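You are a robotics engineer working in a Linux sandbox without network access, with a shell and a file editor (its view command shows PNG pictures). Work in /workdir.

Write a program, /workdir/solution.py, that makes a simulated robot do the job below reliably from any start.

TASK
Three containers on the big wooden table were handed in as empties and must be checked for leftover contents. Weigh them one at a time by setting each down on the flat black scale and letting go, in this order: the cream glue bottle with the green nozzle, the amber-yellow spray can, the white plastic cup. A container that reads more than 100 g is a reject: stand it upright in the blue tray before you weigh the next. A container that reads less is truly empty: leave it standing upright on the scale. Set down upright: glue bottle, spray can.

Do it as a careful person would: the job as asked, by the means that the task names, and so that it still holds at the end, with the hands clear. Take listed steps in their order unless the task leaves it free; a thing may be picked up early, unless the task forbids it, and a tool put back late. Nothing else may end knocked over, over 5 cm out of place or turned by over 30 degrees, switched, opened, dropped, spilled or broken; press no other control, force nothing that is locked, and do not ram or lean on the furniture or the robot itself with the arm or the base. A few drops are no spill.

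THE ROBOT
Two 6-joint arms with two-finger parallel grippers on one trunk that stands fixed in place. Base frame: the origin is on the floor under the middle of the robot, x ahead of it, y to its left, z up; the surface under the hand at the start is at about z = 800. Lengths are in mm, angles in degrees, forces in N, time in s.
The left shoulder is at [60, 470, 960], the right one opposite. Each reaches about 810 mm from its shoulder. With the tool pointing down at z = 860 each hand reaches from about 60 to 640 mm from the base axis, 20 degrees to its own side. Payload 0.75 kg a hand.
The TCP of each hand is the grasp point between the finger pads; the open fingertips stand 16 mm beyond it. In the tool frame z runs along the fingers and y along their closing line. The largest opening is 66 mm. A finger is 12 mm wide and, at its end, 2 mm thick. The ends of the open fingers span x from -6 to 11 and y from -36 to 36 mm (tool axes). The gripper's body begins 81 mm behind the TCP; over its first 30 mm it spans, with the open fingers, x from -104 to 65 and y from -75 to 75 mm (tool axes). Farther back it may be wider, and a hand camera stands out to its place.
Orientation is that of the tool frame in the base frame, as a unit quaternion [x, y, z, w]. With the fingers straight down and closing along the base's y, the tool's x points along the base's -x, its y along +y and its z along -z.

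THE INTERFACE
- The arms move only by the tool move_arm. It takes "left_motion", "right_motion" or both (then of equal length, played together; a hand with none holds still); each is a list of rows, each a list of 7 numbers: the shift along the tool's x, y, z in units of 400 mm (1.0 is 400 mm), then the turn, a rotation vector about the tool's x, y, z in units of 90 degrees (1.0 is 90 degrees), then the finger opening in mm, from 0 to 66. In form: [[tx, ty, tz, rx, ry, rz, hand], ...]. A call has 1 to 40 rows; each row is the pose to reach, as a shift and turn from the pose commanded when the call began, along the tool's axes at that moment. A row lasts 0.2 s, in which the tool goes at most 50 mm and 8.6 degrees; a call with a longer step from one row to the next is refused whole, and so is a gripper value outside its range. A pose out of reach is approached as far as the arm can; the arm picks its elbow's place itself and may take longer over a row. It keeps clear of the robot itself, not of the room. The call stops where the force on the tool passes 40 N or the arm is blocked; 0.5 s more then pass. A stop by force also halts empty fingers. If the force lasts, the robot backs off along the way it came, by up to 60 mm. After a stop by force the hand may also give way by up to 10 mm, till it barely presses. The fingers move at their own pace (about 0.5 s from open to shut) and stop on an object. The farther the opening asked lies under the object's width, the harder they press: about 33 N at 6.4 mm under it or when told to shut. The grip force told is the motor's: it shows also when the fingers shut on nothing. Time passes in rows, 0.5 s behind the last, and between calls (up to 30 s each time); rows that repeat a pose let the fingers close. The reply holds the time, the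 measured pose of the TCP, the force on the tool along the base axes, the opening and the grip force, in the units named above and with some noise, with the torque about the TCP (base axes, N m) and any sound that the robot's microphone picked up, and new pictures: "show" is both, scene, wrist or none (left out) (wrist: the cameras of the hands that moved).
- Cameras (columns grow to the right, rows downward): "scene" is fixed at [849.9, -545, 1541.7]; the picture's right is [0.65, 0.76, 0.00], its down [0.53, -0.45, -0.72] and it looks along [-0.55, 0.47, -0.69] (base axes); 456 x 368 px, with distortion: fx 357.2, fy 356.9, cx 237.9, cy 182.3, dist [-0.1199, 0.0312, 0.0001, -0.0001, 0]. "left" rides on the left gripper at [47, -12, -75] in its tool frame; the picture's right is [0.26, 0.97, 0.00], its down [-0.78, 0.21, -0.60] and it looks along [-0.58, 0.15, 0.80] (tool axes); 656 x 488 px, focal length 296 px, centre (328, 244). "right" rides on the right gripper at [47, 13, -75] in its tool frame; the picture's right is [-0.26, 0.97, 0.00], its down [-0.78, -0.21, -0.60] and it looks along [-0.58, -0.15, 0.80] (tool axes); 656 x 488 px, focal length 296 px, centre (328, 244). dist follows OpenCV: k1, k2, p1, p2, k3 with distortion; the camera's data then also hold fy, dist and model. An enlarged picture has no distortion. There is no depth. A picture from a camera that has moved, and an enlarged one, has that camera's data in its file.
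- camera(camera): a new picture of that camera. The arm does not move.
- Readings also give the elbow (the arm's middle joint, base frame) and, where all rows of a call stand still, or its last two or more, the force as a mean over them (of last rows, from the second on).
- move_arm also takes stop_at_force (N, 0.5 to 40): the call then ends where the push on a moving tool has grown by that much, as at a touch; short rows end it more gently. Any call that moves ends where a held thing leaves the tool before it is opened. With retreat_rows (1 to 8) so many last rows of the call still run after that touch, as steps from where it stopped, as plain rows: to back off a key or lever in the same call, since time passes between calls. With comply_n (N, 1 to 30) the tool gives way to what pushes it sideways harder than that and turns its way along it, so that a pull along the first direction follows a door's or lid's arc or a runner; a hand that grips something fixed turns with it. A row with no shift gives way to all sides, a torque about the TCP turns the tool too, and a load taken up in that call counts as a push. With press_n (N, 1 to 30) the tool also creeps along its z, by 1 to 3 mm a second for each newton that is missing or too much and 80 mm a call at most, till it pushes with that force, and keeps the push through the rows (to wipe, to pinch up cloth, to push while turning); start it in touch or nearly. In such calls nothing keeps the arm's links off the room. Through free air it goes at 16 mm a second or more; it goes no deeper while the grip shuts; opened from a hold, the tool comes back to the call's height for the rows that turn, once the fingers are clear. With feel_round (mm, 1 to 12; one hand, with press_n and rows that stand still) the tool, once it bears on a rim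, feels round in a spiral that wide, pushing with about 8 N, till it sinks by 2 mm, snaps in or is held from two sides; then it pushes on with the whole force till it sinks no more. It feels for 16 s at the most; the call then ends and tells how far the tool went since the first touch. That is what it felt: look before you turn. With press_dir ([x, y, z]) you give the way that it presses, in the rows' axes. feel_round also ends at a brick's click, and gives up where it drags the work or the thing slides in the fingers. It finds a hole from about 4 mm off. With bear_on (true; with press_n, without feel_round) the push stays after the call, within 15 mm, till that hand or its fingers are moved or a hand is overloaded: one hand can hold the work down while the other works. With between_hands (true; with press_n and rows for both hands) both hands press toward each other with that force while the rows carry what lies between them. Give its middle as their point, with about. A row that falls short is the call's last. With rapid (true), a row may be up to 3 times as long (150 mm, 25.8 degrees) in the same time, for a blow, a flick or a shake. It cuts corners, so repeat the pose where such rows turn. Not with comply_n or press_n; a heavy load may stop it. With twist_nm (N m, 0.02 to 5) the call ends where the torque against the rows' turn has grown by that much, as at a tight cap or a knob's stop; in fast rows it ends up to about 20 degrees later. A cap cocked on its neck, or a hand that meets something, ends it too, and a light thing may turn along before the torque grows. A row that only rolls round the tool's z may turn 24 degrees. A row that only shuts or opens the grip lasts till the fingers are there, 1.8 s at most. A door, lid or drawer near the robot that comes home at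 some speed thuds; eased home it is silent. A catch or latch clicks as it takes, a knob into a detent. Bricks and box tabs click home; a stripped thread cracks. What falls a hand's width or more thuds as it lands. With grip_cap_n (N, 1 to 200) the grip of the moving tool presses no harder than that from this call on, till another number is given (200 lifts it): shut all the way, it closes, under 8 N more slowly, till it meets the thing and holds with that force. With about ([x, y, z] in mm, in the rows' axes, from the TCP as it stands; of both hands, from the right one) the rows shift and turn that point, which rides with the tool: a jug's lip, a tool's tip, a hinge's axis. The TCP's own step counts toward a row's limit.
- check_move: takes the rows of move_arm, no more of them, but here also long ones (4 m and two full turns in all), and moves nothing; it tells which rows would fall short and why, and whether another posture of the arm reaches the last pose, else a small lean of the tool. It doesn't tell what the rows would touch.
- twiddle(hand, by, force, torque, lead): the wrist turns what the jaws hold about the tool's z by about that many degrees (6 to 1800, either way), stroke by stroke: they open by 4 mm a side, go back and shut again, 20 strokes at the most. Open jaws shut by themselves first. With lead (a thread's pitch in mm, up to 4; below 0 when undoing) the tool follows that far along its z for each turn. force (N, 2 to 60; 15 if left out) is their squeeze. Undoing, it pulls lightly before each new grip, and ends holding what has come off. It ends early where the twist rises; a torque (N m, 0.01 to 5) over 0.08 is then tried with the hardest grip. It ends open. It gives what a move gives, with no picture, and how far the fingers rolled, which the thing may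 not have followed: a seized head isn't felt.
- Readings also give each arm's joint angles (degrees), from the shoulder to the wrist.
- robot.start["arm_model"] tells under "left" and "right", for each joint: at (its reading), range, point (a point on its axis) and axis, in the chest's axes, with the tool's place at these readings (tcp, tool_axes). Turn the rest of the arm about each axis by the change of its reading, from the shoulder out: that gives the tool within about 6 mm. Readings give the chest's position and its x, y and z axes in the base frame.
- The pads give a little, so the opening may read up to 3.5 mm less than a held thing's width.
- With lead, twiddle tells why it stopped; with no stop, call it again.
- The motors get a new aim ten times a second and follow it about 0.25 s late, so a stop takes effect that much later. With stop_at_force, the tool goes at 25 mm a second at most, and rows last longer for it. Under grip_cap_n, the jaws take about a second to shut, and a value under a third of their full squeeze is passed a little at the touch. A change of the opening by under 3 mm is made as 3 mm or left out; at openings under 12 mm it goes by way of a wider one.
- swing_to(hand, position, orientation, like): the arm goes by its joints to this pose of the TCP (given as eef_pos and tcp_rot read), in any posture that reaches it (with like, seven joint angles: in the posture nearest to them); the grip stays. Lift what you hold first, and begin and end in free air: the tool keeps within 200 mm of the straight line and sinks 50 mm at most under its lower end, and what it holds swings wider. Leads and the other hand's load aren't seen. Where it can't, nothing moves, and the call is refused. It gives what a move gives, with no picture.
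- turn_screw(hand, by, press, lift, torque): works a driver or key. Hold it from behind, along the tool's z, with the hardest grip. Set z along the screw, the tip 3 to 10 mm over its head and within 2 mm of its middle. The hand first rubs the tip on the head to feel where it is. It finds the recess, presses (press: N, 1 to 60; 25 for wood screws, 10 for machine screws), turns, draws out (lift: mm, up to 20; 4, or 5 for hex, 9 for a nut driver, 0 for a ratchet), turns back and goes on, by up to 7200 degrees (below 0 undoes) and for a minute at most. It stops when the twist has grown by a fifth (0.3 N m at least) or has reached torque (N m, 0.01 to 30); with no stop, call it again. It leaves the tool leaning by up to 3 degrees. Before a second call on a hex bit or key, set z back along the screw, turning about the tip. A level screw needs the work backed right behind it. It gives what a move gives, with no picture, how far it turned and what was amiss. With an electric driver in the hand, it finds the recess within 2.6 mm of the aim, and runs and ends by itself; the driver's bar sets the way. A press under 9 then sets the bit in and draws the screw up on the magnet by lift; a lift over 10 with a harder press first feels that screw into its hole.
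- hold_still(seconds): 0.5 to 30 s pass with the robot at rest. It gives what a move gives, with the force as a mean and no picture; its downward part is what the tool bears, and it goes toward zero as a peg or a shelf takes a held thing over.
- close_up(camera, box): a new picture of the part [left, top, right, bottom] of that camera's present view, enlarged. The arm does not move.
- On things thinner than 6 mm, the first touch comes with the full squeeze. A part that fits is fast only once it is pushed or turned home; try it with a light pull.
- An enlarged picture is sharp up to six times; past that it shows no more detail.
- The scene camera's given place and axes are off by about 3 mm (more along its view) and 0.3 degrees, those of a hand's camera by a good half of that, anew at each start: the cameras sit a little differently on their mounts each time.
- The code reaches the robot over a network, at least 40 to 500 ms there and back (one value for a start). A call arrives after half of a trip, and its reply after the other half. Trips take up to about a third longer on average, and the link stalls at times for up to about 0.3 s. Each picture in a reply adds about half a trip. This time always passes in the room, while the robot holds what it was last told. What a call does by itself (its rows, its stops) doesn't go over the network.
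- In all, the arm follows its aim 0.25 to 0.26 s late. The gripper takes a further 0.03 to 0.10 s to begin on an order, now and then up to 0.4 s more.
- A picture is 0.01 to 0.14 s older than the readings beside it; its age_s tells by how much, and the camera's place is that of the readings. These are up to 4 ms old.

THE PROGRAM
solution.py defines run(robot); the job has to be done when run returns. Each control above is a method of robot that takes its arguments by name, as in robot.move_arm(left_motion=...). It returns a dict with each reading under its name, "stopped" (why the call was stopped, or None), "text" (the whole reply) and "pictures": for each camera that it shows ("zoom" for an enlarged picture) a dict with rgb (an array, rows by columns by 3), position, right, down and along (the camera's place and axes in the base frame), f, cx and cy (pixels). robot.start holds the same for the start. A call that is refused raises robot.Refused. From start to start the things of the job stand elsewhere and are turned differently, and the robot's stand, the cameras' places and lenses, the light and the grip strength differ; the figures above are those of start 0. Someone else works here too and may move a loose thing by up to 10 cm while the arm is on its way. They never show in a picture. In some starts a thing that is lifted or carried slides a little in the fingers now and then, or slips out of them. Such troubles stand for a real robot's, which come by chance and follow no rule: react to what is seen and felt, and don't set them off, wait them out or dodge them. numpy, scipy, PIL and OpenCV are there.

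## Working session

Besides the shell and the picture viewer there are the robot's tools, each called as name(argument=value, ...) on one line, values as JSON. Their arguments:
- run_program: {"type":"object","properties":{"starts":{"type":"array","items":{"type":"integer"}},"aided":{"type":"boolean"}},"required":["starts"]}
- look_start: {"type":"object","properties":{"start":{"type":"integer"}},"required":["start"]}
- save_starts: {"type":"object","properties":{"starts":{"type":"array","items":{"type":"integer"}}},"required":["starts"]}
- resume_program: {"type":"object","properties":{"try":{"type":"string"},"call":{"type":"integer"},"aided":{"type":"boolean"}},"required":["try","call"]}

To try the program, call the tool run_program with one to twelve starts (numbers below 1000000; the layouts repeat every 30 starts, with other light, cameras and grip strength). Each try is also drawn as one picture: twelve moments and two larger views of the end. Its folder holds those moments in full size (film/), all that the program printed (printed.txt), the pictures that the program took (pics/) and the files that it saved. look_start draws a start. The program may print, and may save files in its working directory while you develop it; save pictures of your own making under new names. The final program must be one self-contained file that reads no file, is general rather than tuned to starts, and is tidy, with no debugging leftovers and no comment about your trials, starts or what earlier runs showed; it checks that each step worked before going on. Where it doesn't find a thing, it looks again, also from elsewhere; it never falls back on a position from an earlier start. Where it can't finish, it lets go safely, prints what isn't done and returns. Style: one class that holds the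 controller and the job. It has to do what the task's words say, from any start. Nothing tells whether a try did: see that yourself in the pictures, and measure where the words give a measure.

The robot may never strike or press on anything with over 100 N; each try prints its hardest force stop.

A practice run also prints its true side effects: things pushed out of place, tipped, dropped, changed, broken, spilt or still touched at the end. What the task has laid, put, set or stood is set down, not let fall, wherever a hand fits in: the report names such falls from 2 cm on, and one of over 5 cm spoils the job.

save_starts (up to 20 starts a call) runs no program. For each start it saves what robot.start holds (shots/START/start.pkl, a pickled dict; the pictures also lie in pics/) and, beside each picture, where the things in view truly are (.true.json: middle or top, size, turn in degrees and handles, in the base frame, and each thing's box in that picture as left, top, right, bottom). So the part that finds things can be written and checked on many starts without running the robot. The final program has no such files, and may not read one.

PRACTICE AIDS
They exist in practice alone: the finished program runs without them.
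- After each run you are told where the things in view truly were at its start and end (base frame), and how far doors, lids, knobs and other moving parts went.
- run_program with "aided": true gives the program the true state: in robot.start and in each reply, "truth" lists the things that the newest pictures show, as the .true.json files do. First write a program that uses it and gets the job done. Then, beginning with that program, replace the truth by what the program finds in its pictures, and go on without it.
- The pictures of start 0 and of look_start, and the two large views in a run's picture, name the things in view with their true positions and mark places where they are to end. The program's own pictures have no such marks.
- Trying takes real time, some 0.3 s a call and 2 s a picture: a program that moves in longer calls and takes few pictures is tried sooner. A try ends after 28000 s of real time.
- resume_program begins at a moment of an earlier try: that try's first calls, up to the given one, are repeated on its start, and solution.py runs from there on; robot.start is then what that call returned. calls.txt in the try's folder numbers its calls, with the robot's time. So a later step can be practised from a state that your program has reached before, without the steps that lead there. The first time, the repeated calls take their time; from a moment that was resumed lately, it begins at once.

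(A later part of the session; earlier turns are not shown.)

run_program(starts=[160,161,162,163,164,165,166,167,168,169])

```text
start 160: the program ran to its end; ended at 313 s after 242 calls; force stops 0; side effects: none; picture: runs/051_start160/film.png
truly, at the start (base frame, mm): glue bottle middle [431.0, 209.0, 902.0], turned 56.0 degrees; parts scale pan top [518.0, 25.0, 818.0], turned -90.0 degrees; picking tray top [409.0, -380.0, 804.0], turned -101.0 degrees; lacquer spray can middle [538.0, 255.0, 888.0], turned 108.0 degrees; mixing cup middle [348.0, -40.0, 840.0], turned -90.0 degrees; lacquer spray can nozzle middle [538.0, 255.0, 985.0], slid to -0.0 (shut 0.0, open 5.0); parts scale tare button middle [414.0, -30.0, 819.0], slid to -0.0 (shut 0.0, open 2.0); parts scale middle [500.0, 25.0, 809.0], turned -90.0 degrees; picking tray middle [409.0, -380.0, 825.0], turned -101.0 degrees
truly, at the end (base frame, mm): glue bottle middle [435.0, -478.0, 906.0], turned -18.0 degrees; parts scale pan top [518.0, 25.0, 818.0], turned -90.0 degrees; picking tray top [409.0, -380.0, 804.0], turned -101.0 degrees; lacquer spray can middle [389.0, -384.0, 892.0], turned 24.0 degrees; mixing cup middle [503.0, 23.0, 858.0], turned -63.0 degrees; lacquer spray can nozzle middle [389.0, -384.0, 989.0], slid to -0.0 (shut 0.0, open 5.0); picking tray middle [409.0, -380.0, 825.0], turned -101.0 degrees; parts scale tare button middle [414.0, -30.0, 819.0], slid to -0.0 (shut 0.0, open 2.0)
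truly, parts that move: lacquer spray can nozzle slides from 0 (shut) to 5 (open) mm: -0 at the start, -0 to -0 on the way, -0 at the end; parts scale tare button slides from 0 (shut) to 2 (open) mm: -0 at the start, -0 to -0 on the way, -0 at the end; cordless driver switch slides from 0 (shut) to 12 (open) mm: 0 at the start, 0 to 0 on the way, 0 at the end; doweled stile left dowel slides from 0 (shut) to 14 (open) mm: 0 at the start, 0 to 0 on the way, 0 at the end; doweled stile right dowel slides from 0 (shut) to 14 (open) mm: 0 at the start, 0 to 0 on the way, 0 at the end; cordless driver direction switch slides from 0 (shut) to 12 (open) mm: 0 at the start, 0 to 0 on the way, 0 at the end; cordless driver bit turns from 0 (shut) to 360 (open) degrees: 0 at the start, 0 to 0 on the way, 0 at the end
bottle: 420 g
can: 390 g
cup: 25 g
Done: bottle -> tray, can -> tray, cup -> scale

start 161: the program ran to its end; ended at 314 s after 215 calls; force stops 0; side effects: none; picture: runs/051_start161/film.png
truly, at the start (base frame, mm): glue bottle middle [317.0, 190.0, 902.0], turned -41.0 degrees; parts scale pan top [468.0, -25.0, 818.0], turned -90.0 degrees; picking tray top [356.0, -377.0, 804.0], turned -95.0 degrees; lacquer spray can middle [466.0, 147.0, 888.0], turned 76.0 degrees; mixing cup middle [298.0, -90.0, 840.0], turned -90.0 degrees; lacquer spray can nozzle middle [466.0, 147.0, 985.0], slid to -0.0 (shut 0.0, open 5.0); parts scale middle [450.0, -25.0, 809.0], turned -90.0 degrees; parts scale tare button middle [364.0, -80.0, 819.0], slid to -0.0 (shut 0.0, open 2.0); picking tray middle [356.0, -377.0, 825.0], turned -95.0 degrees; poplar keystone middle [600.0, -250.0, 815.0], turned -85.0 degrees
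truly, at the end (base frame, mm): glue bottle middle [379.0, -468.0, 906.0], turned -93.0 degrees; picking tray top [356.0, -377.0, 804.0], turned -95.0 degrees; lacquer spray can middle [366.0, -314.0, 892.0], turned 61.0 degrees; mixing cup middle [461.0, -12.0, 858.0], turned -95.0 degrees; lacquer spray can nozzle middle [366.0, -314.0, 989.0], slid to -0.0 (shut 0.0, open 5.0); picking tray middle [356.0, -377.0, 825.0], turned -95.0 degrees; parts scale tare button middle [364.0, -80.0, 819.0], slid to -0.0 (shut 0.0, open 2.0)
truly, parts that move: lacquer spray can nozzle slides from 0 (shut) to 5 (open) mm: -0 at the start, -0 to -0 on the way, -0 at the end; parts scale tare button slides from 0 (shut) to 2 (open) mm: -0 at the start, -0 to -0 on the way, -0 at the end; cordless driver direction switch slides from 0 (shut) to 12 (open) mm: 0 at the start, 0 to 0 on the way, 0 at the end; doweled stile left dowel slides from 0 (shut) to 14 (open) mm: 0 at the start, 0 to 0 on the way, 0 at the end; cordless driver switch slides from 0 (shut) to 12 (open) mm: 0 at the start, 0 to 0 on the way, 0 at the end
bottle: 420 g
can: 390 g
cup: 25 g
Done: bottle -> tray, can -> tray, cup -> scale

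start 162: the program ran to its end; ended at 378 s after 240 calls; force stops 0; side effects: none; picture: runs/051_start162/film.png
truly, at the start (base frame, mm): glue bottle middle [382.0, 289.0, 902.0], turned -1.0 degrees; parts scale pan top [518.0, 25.0, 818.0], turned -90.0 degrees; picking tray top [430.0, -320.0, 804.0], turned -85.0 degrees; lacquer spray can middle [484.0, 187.0, 888.0], turned -175.0 degrees; mixing cup middle [348.0, -40.0, 840.0], turned -90.0 degrees; lacquer spray can nozzle middle [484.0, 187.0, 985.0], slid to -0.0 (shut 0.0, open 5.0); parts scale tare button middle [414.0, -30.0, 819.0], slid to -0.0 (shut 0.0, open 2.0); parts scale middle [500.0, 25.0, 809.0], turned -90.0 degrees; picking tray middle [430.0, -320.0, 825.0], turned -85.0 degrees; poplar keystone middle [650.0, -200.0, 815.0], turned -85.0 degrees
truly, at the end (base frame, mm): glue bottle middle [464.0, -398.0, 906.0], turned -73.0 degrees; parts scale pan top [518.0, 25.0, 818.0], turned -90.0 degrees; picking tray top [430.0, -320.0, 804.0], turned -85.0 degrees; lacquer spray can middle [399.0, -298.0, 892.0], turned 127.0 degrees; mixing cup middle [506.0, 20.0, 858.0], turned -70.0 degrees; lacquer spray can nozzle middle [399.0, -298.0, 989.0], slid to -0.0 (shut 0.0, open 5.0); picking tray middle [430.0, -320.0, 825.0], turned -85.0 degrees
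truly, parts that move: lacquer spray can nozzle slides from 0 (shut) to 5 (open) mm: -0 at the start, -0 to -0 on the way, -0 at the end; parts scale tare button slides from 0 (shut) to 2 (open) mm: -0 at the start, -0 to -0 on the way, -0 at the end; doweled stile left dowel slides from 0 (shut) to 14 (open) mm: 0 at the start, 0 to 0 on the way, 0 at the end; cordless driver switch slides from 0 (shut) to 12 (open) mm: 0 at the start, 0 to 0 on the way, 0 at the end; cordless driver direction switch slides from 0 (shut) to 12 (open) mm: 0 at the start, 0 to 0 on the way, 0 at the end
bottle: 420 g
can: 390 g
cup: 25 g
Done: bottle -> tray, can -> tray, cup -> scale

start 163: the program ran to its end; ended at 306 s after 251 calls; force stops 0; side effects: none; picture: runs/051_start163/film.png
truly, at the start (base frame, mm): glue bottle middle [274.0, 168.0, 902.0], turned -138.0 degrees; parts scale pan top [418.0, -25.0, 818.0], turned -90.0 degrees; picking tray top [350.0, -350.0, 804.0], turned -90.0 degrees; lacquer spray can middle [436.0, 224.0, 888.0], turned 151.0 degrees; mixing cup middle [248.0, -90.0, 840.0], turned -90.0 degrees; lacquer spray can nozzle middle [436.0, 224.0, 985.0], slid to -0.0 (shut 0.0, open 5.0); parts scale tare button middle [314.0, -80.0, 819.0], slid to -0.0 (shut 0.0, open 2.0); parts scale middle [400.0, -25.0, 809.0], turned -90.0 degrees; picking tray middle [350.0, -350.0, 825.0], turned -90.0 degrees; poplar keystone middle [550.0, -250.0, 815.0], turned -85.0 degrees; walnut test board middle [680.0, -260.0, 811.0], turned -87.0 degrees
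truly, at the end (base frame, mm): glue bottle middle [395.0, -431.0, 906.0], turned 179.0 degrees; parts scale pan top [418.0, -25.0, 818.0], turned -90.0 degrees; picking tray top [350.0, -350.0, 804.0], turned -90.0 degrees; lacquer spray can middle [324.0, -336.0, 892.0], turned 113.0 degrees; mixing cup middle [426.0, -8.0, 858.0], turned -93.0 degrees; lacquer spray can nozzle middle [324.0, -336.0, 989.0], slid to -0.0 (shut 0.0, open 5.0); picking tray middle [350.0, -350.0, 825.0], turned -90.0 degrees; parts scale tare button middle [314.0, -80.0, 819.0], slid to -0.0 (shut 0.0, open 2.0); poplar keystone middle [550.0, -250.0, 815.0], turned -85.0 degrees
truly, parts that move: lacquer spray can nozzle slides from 0 (shut) to 5 (open) mm: -0 at the start, -0 to -0 on the way, -0 at the end; parts scale tare button slides from 0 (shut) to 2 (open) mm: -0 at the start, -0 to -0 on the way, -0 at the end; doweled stile left dowel slides from 0 (shut) to 14 (open) mm: 0 at the start, 0 to 0 on the way, 0 at the end; cordless driver direction switch slides from 0 (shut) to 12 (open) mm: 0 at the start, 0 to 0 on the way, 0 at the end; cordless driver switch slides from 0 (shut) to 12 (open) mm: 0 at the start, 0 to 0 on the way, 0 at the end
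bottle: 420 g
can: 390 g
can: it slid in the fingers
cup: 25 g
Done: bottle -> tray, can -> tray, cup -> scale

start 164: the program ran to its end; ended at 341 s after 242 calls; force stops 0; side effects: none; picture: runs/051_start164/film.png
truly, at the start (base frame, mm): glue bottle middle [358.0, 259.0, 902.0], turned 71.0 degrees; parts scale pan top [468.0, 75.0, 818.0], turned -90.0 degrees; picking tray top [386.0, -271.0, 804.0], turned -99.0 degrees; lacquer spray can middle [443.0, 383.0, 888.0], turned 169.0 degrees; mixing cup middle [298.0, 10.0, 840.0], turned -90.0 degrees; parts scale tare button middle [364.0, 20.0, 819.0], slid to -0.0 (shut 0.0, open 2.0); lacquer spray can nozzle middle [443.0, 383.0, 985.0], slid to -0.0 (shut 0.0, open 5.0); parts scale middle [450.0, 75.0, 809.0], turned -90.0 degrees; picking tray middle [386.0, -271.0, 825.0], turned -99.0 degrees; poplar keystone middle [600.0, -150.0, 815.0], turned -85.0 degrees
truly, at the end (base frame, mm): glue bottle middle [400.0, -363.0, 906.0], turned 2.0 degrees; parts scale pan top [468.0, 75.0, 818.0], turned -90.0 degrees; picking tray top [386.0, -271.0, 804.0], turned -99.0 degrees; lacquer spray can middle [396.0, -206.0, 892.0], turned 107.0 degrees; mixing cup middle [461.0, 65.0, 858.0], turned -57.0 degrees; lacquer spray can nozzle middle [396.0, -206.0, 989.0], slid to -0.0 (shut 0.0, open 5.0); picking tray middle [386.0, -271.0, 825.0], turned -99.0 degrees; parts scale tare button middle [364.0, 20.0, 819.0], slid to -0.0 (shut 0.0, open 2.0)
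truly, parts that move: parts scale tare button slides from 0 (shut) to 2 (open) mm: -0 at the start, -0 to -0 on the way, -0 at the end; lacquer spray can nozzle slides from 0 (shut) to 5 (open) mm: -0 at the start, -0 to -0 on the way, -0 at the end; cordless driver direction switch slides from 0 (shut) to 12 (open) mm: 0 at the start, 0 to 0 on the way, 0 at the end; cordless driver switch slides from 0 (shut) to 12 (open) mm: 0 at the start, 0 to 0 on the way, 0 at the end; doweled stile left dowel slides from 0 (shut) to 14 (open) mm: 0 at the start, 0 to 0 on the way, 0 at the end
bottle: 420 g
can: 390 g
cup: 25 g
Done: bottle -> tray, can -> tray, cup -> scale

start 165: the program ran to its end; ended at 203 s after 159 calls; force stops 0; side effects: none; picture: runs/051_start165/film.png
truly, at the start (base frame, mm): glue bottle middle [389.0, 288.0, 902.0], turned 119.0 degrees; parts scale pan top [468.0, 25.0, 818.0], turned -90.0 degrees; picking tray top [375.0, -312.0, 804.0], turned -96.0 degrees; lacquer spray can middle [496.0, 299.0, 888.0], turned -48.0 degrees; mixing cup middle [298.0, -40.0, 840.0], turned -90.0 degrees; lacquer spray can nozzle middle [496.0, 299.0, 985.0], slid to -0.0 (shut 0.0, open 5.0); parts scale tare button middle [364.0, -30.0, 819.0], slid to -0.0 (shut 0.0, open 2.0); parts scale middle [450.0, 25.0, 809.0], turned -90.0 degrees; picking tray middle [375.0, -312.0, 825.0], turned -96.0 degrees; poplar keystone middle [600.0, -200.0, 815.0], turned -85.0 degrees
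truly, at the end (base frame, mm): glue bottle middle [403.0, -385.0, 906.0], turned 40.0 degrees; parts scale pan top [468.0, 25.0, 818.0], turned -90.0 degrees; picking tray top [375.0, -312.0, 804.0], turned -96.0 degrees; lacquer spray can middle [426.0, 14.0, 906.0], turned -81.0 degrees; mixing cup middle [298.0, -40.0, 840.0], turned -90.0 degrees; picking tray middle [375.0, -312.0, 825.0], turned -96.0 degrees; lacquer spray can nozzle middle [426.0, 14.0, 1003.0], slid to -0.0 (shut 0.0, open 5.0); parts scale tare button middle [364.0, -30.0, 819.0], slid to -0.0 (shut 0.0, open 2.0)
truly, parts that move: lacquer spray can nozzle slides from 0 (shut) to 5 (open) mm: -0 at the start, -0 to -0 on the way, -0 at the end; parts scale tare button slides from 0 (shut) to 2 (open) mm: -0 at the start, -0 to -0 on the way, -0 at the end; cordless driver switch slides from 0 (shut) to 12 (open) mm: 0 at the start, 0 to 0 on the way, 0 at the end; doweled stile left dowel slides from 0 (shut) to 14 (open) mm: 0 at the start, 0 to 0 on the way, 0 at the end; cordless driver direction switch slides from 0 (shut) to 12 (open) mm: 0 at the start, 0 to 0 on the way, 0 at the end
bottle: stopped in row 5 (left hand): the held thing left the tool; the commanded pose is now the measured one
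bottle: 420 g
Not done: can, cup (the display can't be read)

start 166: the program ran to its end; ended at 353 s after 217 calls; force stops 0; side effects: none; picture: runs/051_start166/film.png
truly, at the start (base frame, mm): glue bottle middle [392.0, 176.0, 902.0], turned 179.0 degrees; parts scale pan top [518.0, 25.0, 818.0], turned -90.0 degrees; picking tray top [417.0, -409.0, 804.0], turned -100.0 degrees; lacquer spray can middle [497.0, 238.0, 888.0], turned 137.0 degrees; mixing cup middle [360.0, -139.0, 840.0], turned -132.0 degrees; lacquer spray can nozzle middle [497.0, 238.0, 985.0], slid to -0.0 (shut 0.0, open 5.0); parts scale tare button middle [414.0, -30.0, 819.0], slid to -0.0 (shut 0.0, open 2.0); parts scale middle [500.0, 25.0, 809.0], turned -90.0 degrees; picking tray middle [417.0, -409.0, 825.0], turned -100.0 degrees
truly, at the end (base frame, mm): glue bottle middle [426.0, -494.0, 906.0], turned 109.0 degrees; picking tray top [417.0, -409.0, 804.0], turned -100.0 degrees; lacquer spray can middle [391.0, -376.0, 892.0], turned 55.0 degrees; mixing cup middle [503.0, 24.0, 858.0], turned -94.0 degrees; lacquer spray can nozzle middle [391.0, -376.0, 989.0], slid to -0.0 (shut 0.0, open 5.0); picking tray middle [417.0, -409.0, 825.0], turned -100.0 degrees
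truly, parts that move: lacquer spray can nozzle slides from 0 (shut) to 5 (open) mm: -0 at the start, -0 to -0 on the way, -0 at the end; parts scale tare button slides from 0 (shut) to 2 (open) mm: -0 at the start, -0 to -0 on the way, -0 at the end; cordless driver switch slides from 0 (shut) to 12 (open) mm: 0 at the start, 0 to 0 on the way, 0 at the end; cordless driver direction switch slides from 0 (shut) to 12 (open) mm: 0 at the start, 0 to 0 on the way, 0 at the end; doweled stile left dowel slides from 0 (shut) to 14 (open) mm: 0 at the start, 0 to 0 on the way, 0 at the end; cordless driver bit turns from 0 (shut) to 360 (open) degrees: 0 at the start, 0 to 0 on the way, 0 at the end; doweled stile right dowel slides from 0 (shut) to 14 (open) mm: 0 at the start, 0 to 0 on the way, 0 at the end
bottle: 420 g
can: 390 g
cup: 25 g
Done: bottle -> tray, can -> tray, cup -> scale

start 167: the program ran to its end; ended at 362 s after 287 calls; force stops 0; side effects: none; picture: runs/051_start167/film.png
truly, at the start (base frame, mm): glue bottle middle [366.0, 151.0, 902.0], turned -99.0 degrees; parts scale pan top [468.0, -25.0, 818.0], turned -90.0 degrees; picking tray top [371.0, -424.0, 804.0], turned 74.0 degrees; lacquer spray can middle [493.0, 213.0, 888.0], turned -132.0 degrees; mixing cup middle [298.0, -90.0, 840.0], turned -90.0 degrees; lacquer spray can nozzle middle [493.0, 213.0, 985.0], slid to -0.0 (shut 0.0, open 5.0); parts scale tare button middle [364.0, -80.0, 819.0], slid to -0.0 (shut 0.0, open 2.0); parts scale middle [450.0, -25.0, 809.0], turned -90.0 degrees; picking tray middle [371.0, -424.0, 825.0], turned 74.0 degrees; poplar keystone middle [600.0, -250.0, 815.0], turned -85.0 degrees
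truly, at the end (base frame, mm): glue bottle middle [379.0, -525.0, 906.0], turned -159.0 degrees; parts scale pan top [468.0, -25.0, 818.0], turned -90.0 degrees; picking tray top [371.0, -424.0, 804.0], turned 74.0 degrees; lacquer spray can middle [376.0, -381.0, 892.0], turned 168.0 degrees; mixing cup middle [458.0, -16.0, 858.0], turned -95.0 degrees; lacquer spray can nozzle middle [376.0, -381.0, 989.0], slid to -0.0 (shut 0.0, open 5.0); picking tray middle [371.0, -424.0, 825.0], turned 74.0 degrees; parts scale tare button middle [364.0, -80.0, 819.0], slid to -0.0 (shut 0.0, open 2.0)
truly, parts that move: lacquer spray can nozzle slides from 0 (shut) to 5 (open) mm: -0 at the start, -0 to -0 on the way, -0 at the end; parts scale tare button slides from 0 (shut) to 2 (open) mm: -0 at the start, -0 to -0 on the way, -0 at the end; cordless driver switch slides from 0 (shut) to 12 (open) mm: 0 at the start, 0 to 0 on the way, 0 at the end; cordless driver direction switch slides from 0 (shut) to 12 (open) mm: 0 at the start, 0 to 0 on the way, 0 at the end; doweled stile left dowel slides from 0 (shut) to 14 (open) mm: 0 at the start, 0 to 0 on the way, 0 at the end; cordless driver bit turns from 0 (shut) to 360 (open) degrees: 0 at the start, 0 to 0 on the way, 0 at the end
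bottle: 420 g
can: it slid in the fingers
can: 390 g
cup: 25 g
Done: bottle -> tray, can -> tray, cup -> scale

start 168: the program ran to its end; ended at 447 s after 333 calls; force stops 0; side effects: none; picture: runs/051_start168/film.png
truly, at the start (base frame, mm): glue bottle middle [401.0, 188.0, 902.0], turned 51.0 degrees; parts scale pan top [518.0, 25.0, 818.0], turned -90.0 degrees; picking tray top [450.0, -300.0, 804.0], turned -90.0 degrees; lacquer spray can middle [572.0, 289.0, 888.0], turned -95.0 degrees; mixing cup middle [348.0, -40.0, 840.0], turned -90.0 degrees; lacquer spray can nozzle middle [572.0, 289.0, 985.0], slid to -0.0 (shut 0.0, open 5.0); parts scale tare button middle [414.0, -30.0, 819.0], slid to -0.0 (shut 0.0, open 2.0); parts scale middle [500.0, 25.0, 809.0], turned -90.0 degrees; picking tray middle [450.0, -300.0, 825.0], turned -90.0 degrees
truly, at the end (base frame, mm): glue bottle middle [496.0, -369.0, 906.0], turned -12.0 degrees; parts scale pan top [518.0, 25.0, 818.0], turned -90.0 degrees; picking tray top [450.0, -300.0, 804.0], turned -90.0 degrees; lacquer spray can middle [431.0, -277.0, 892.0], turned 157.0 degrees; mixing cup middle [498.0, 19.0, 858.0], turned -75.0 degrees; lacquer spray can nozzle middle [431.0, -277.0, 989.0], slid to -0.0 (shut 0.0, open 5.0); picking tray middle [450.0, -300.0, 825.0], turned -90.0 degrees
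truly, parts that move: lacquer spray can nozzle slides from 0 (shut) to 5 (open) mm: -0 at the start, -0 to -0 on the way, -0 at the end; parts scale tare button slides from 0 (shut) to 2 (open) mm: -0 at the start, -0 to -0 on the way, -0 at the end; doweled stile left dowel slides from 0 (shut) to 14 (open) mm: 0 at the start, 0 to 0 on the way, 0 at the end
bottle: 420 g
can: the grip missed
can: 390 g
cup: 25 g
Done: bottle -> tray, can -> tray, cup -> scale

start 169: the program ran to its end; ended at 327 s after 229 calls; force stops 0; side effects: none; picture: runs/051_start169/film.png
truly, at the start (base frame, mm): glue bottle middle [308.0, 231.0, 902.0], turned -88.0 degrees; parts scale pan top [418.0, 75.0, 818.0], turned -90.0 degrees; picking tray top [335.0, -240.0, 804.0], turned 85.0 degrees; lacquer spray can middle [451.0, 259.0, 888.0], turned 128.0 degrees; mixing cup middle [248.0, 10.0, 840.0], turned -90.0 degrees; lacquer spray can nozzle middle [451.0, 259.0, 985.0], slid to -0.0 (shut 0.0, open 5.0); parts scale middle [400.0, 75.0, 809.0], turned -90.0 degrees; picking tray middle [335.0, -240.0, 825.0], turned 85.0 degrees; parts scale tare button middle [314.0, 20.0, 819.0], slid to -0.0 (shut 0.0, open 2.0); poplar keystone middle [550.0, -150.0, 815.0], turned -85.0 degrees; rough poplar panel middle [570.0, -360.0, 809.0], turned -88.0 degrees; walnut test board middle [680.0, -160.0, 811.0], turned -87.0 degrees; sander battery pack middle [734.0, -177.0, 880.0], turned 10.0 degrees
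truly, at the end (base frame, mm): glue bottle middle [377.0, -334.0, 906.0], turned -138.0 degrees; parts scale pan top [418.0, 75.0, 818.0], turned -90.0 degrees; picking tray top [335.0, -240.0, 804.0], turned 85.0 degrees; lacquer spray can middle [339.0, -190.0, 892.0], turned 88.0 degrees; mixing cup middle [407.0, 61.0, 858.0], turned -67.0 degrees; lacquer spray can nozzle middle [339.0, -190.0, 989.0], slid to -0.0 (shut 0.0, open 5.0); picking tray middle [335.0, -240.0, 825.0], turned 85.0 degrees; parts scale middle [400.0, 75.0, 809.0], turned -90.0 degrees; parts scale tare button middle [314.0, 20.0, 819.0], slid to -0.0 (shut 0.0, open 2.0)
truly, parts that move: lacquer spray can nozzle slides from 0 (shut) to 5 (open) mm: -0 at the start, -0 to -0 on the way, -0 at the end; parts scale tare button slides from 0 (shut) to 2 (open) mm: -0 at the start, -0 to -0 on the way, -0 at the end; doweled stile left dowel slides from 0 (shut) to 14 (open) mm: 0 at the start, 0 to 0 on the way, 0 at the end; cordless driver switch slides from 0 (shut) to 12 (open) mm: 0 at the start, 0 to 0 on the way, 0 at the end
bottle: 420 g
can: 390 g
cup: 25 g
Done: bottle -> tray, can -> tray, cup -> scale
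```

View /workdir/runs/051_start165/film.png

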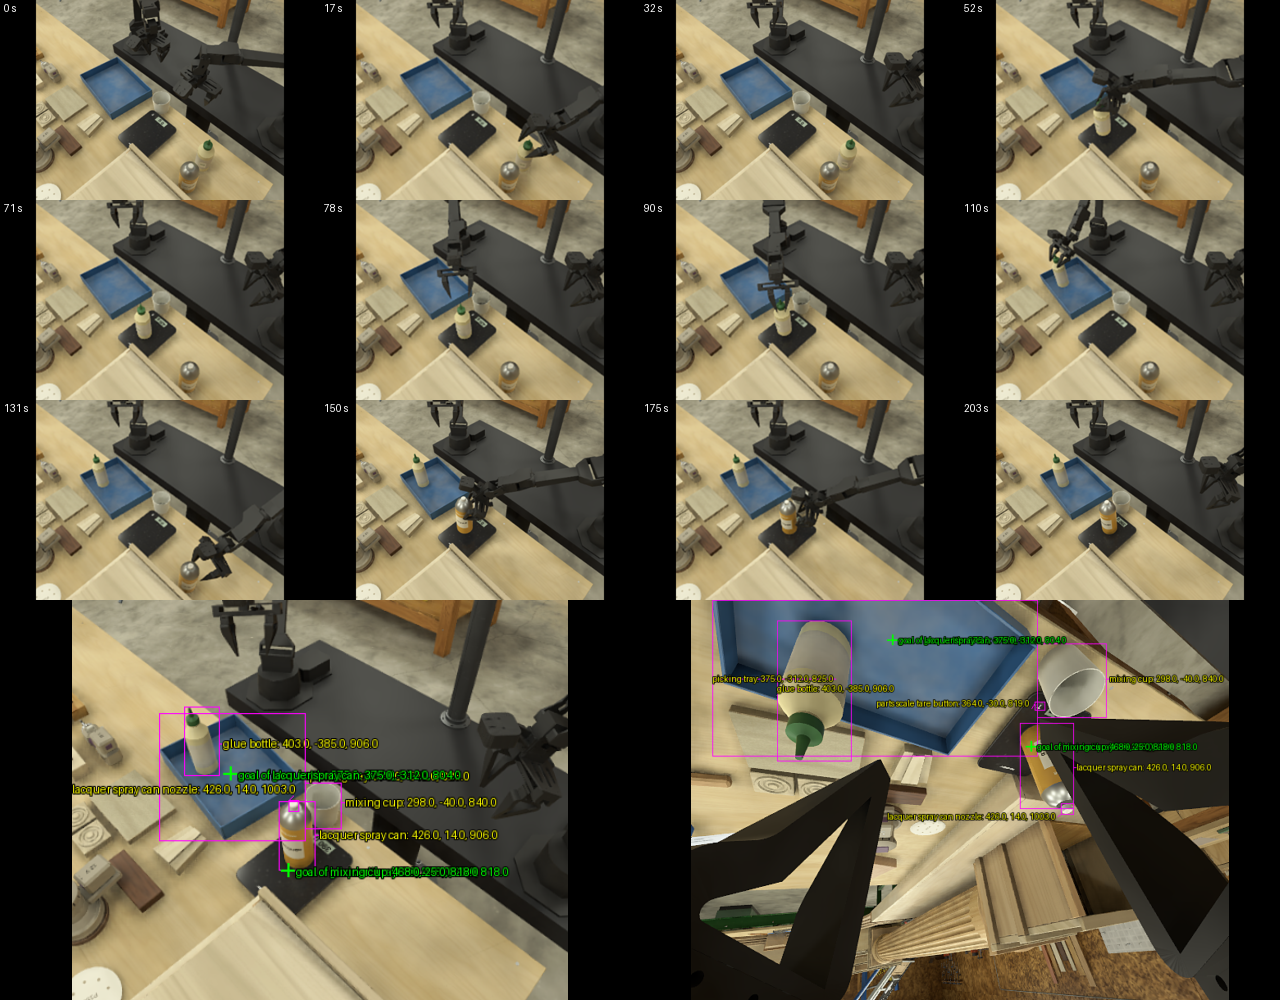

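```bash
cd /workdir && ls runs/051_start165/pics | grep png | tr '\n' ' '; echo; tail -45 runs/051_start165/calls.txt | cut -c1-200
```

```text
000_left.png 000_right.png 000_scene.png 001_scene.png 003_left.png 004_scene.png 008_left.png 010_left.png 012_left.png 017_scene.png 027_scene.png 029_left.png 031_left.png 034_left.png 039_scene.png 042_left.png 046_scene.png 047_left.png 059_left.png 062_scene.png 063_zoom.png 064_scene.png 065_zoom.png 066_scene.png 068_right.png 071_right.png 073_right.png 078_scene.png 082_right.png 087_scene.png 088_right.png 101_right.png 104_scene.png 106_left.png 108_left.png 111_left.png 114_left.png 116_left.png 118_left.png 120_left.png 123_left.png 125_left.png 127_left.png 133_scene.png 136_left.png 140_scene.png 141_left.png 144_scene.png 145_left.png 148_scene.png 149_zoom.png 165_left.png 167_scene.png 169_left.png 172_right.png 176_left.png 179_right.png 182_left.png 
115 143.8 s move_arm
116 143.9 s camera
117 145.4 s hold_still
118 149.8 s move_arm
119 149.9 s camera
120 150.2 s camera
121 151.7 s hold_still
122 152.9 s move_arm
123 153.1 s camera
124 153.3 s camera
125 154.8 s hold_still
126 155.8 s move_arm
127 155.9 s camera
128 156.1 s close_up
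129 157.5 s move_arm
130 158.5 s move_arm
131 159.4 s move_arm
132 162.0 s move_arm
133 164.6 s move_arm
134 166.7 s move_arm
135 167.9 s move_arm
136 169.7 s move_arm
137 171.1 s move_arm
138 172.4 s move_arm
139 174.8 s move_arm
140 176.1 s move_arm
141 178.1 s move_arm
142 178.2 s camera
143 180.8 s move_arm
144 180.9 s camera
145 183.0 s move_arm
146 183.1 s camera
147 185.2 s move_arm
148 187.2 s move_arm
149 187.3 s camera
150 189.4 s move_arm
151 191.1 s move_arm
152 191.2 s camera
153 192.9 s move_arm
154 195.3 s move_arm
155 195.4 s camera
156 198.0 s move_arm
157 200.3 s move_arm
158 200.4 s camera
159 203.0 s move_arm
```

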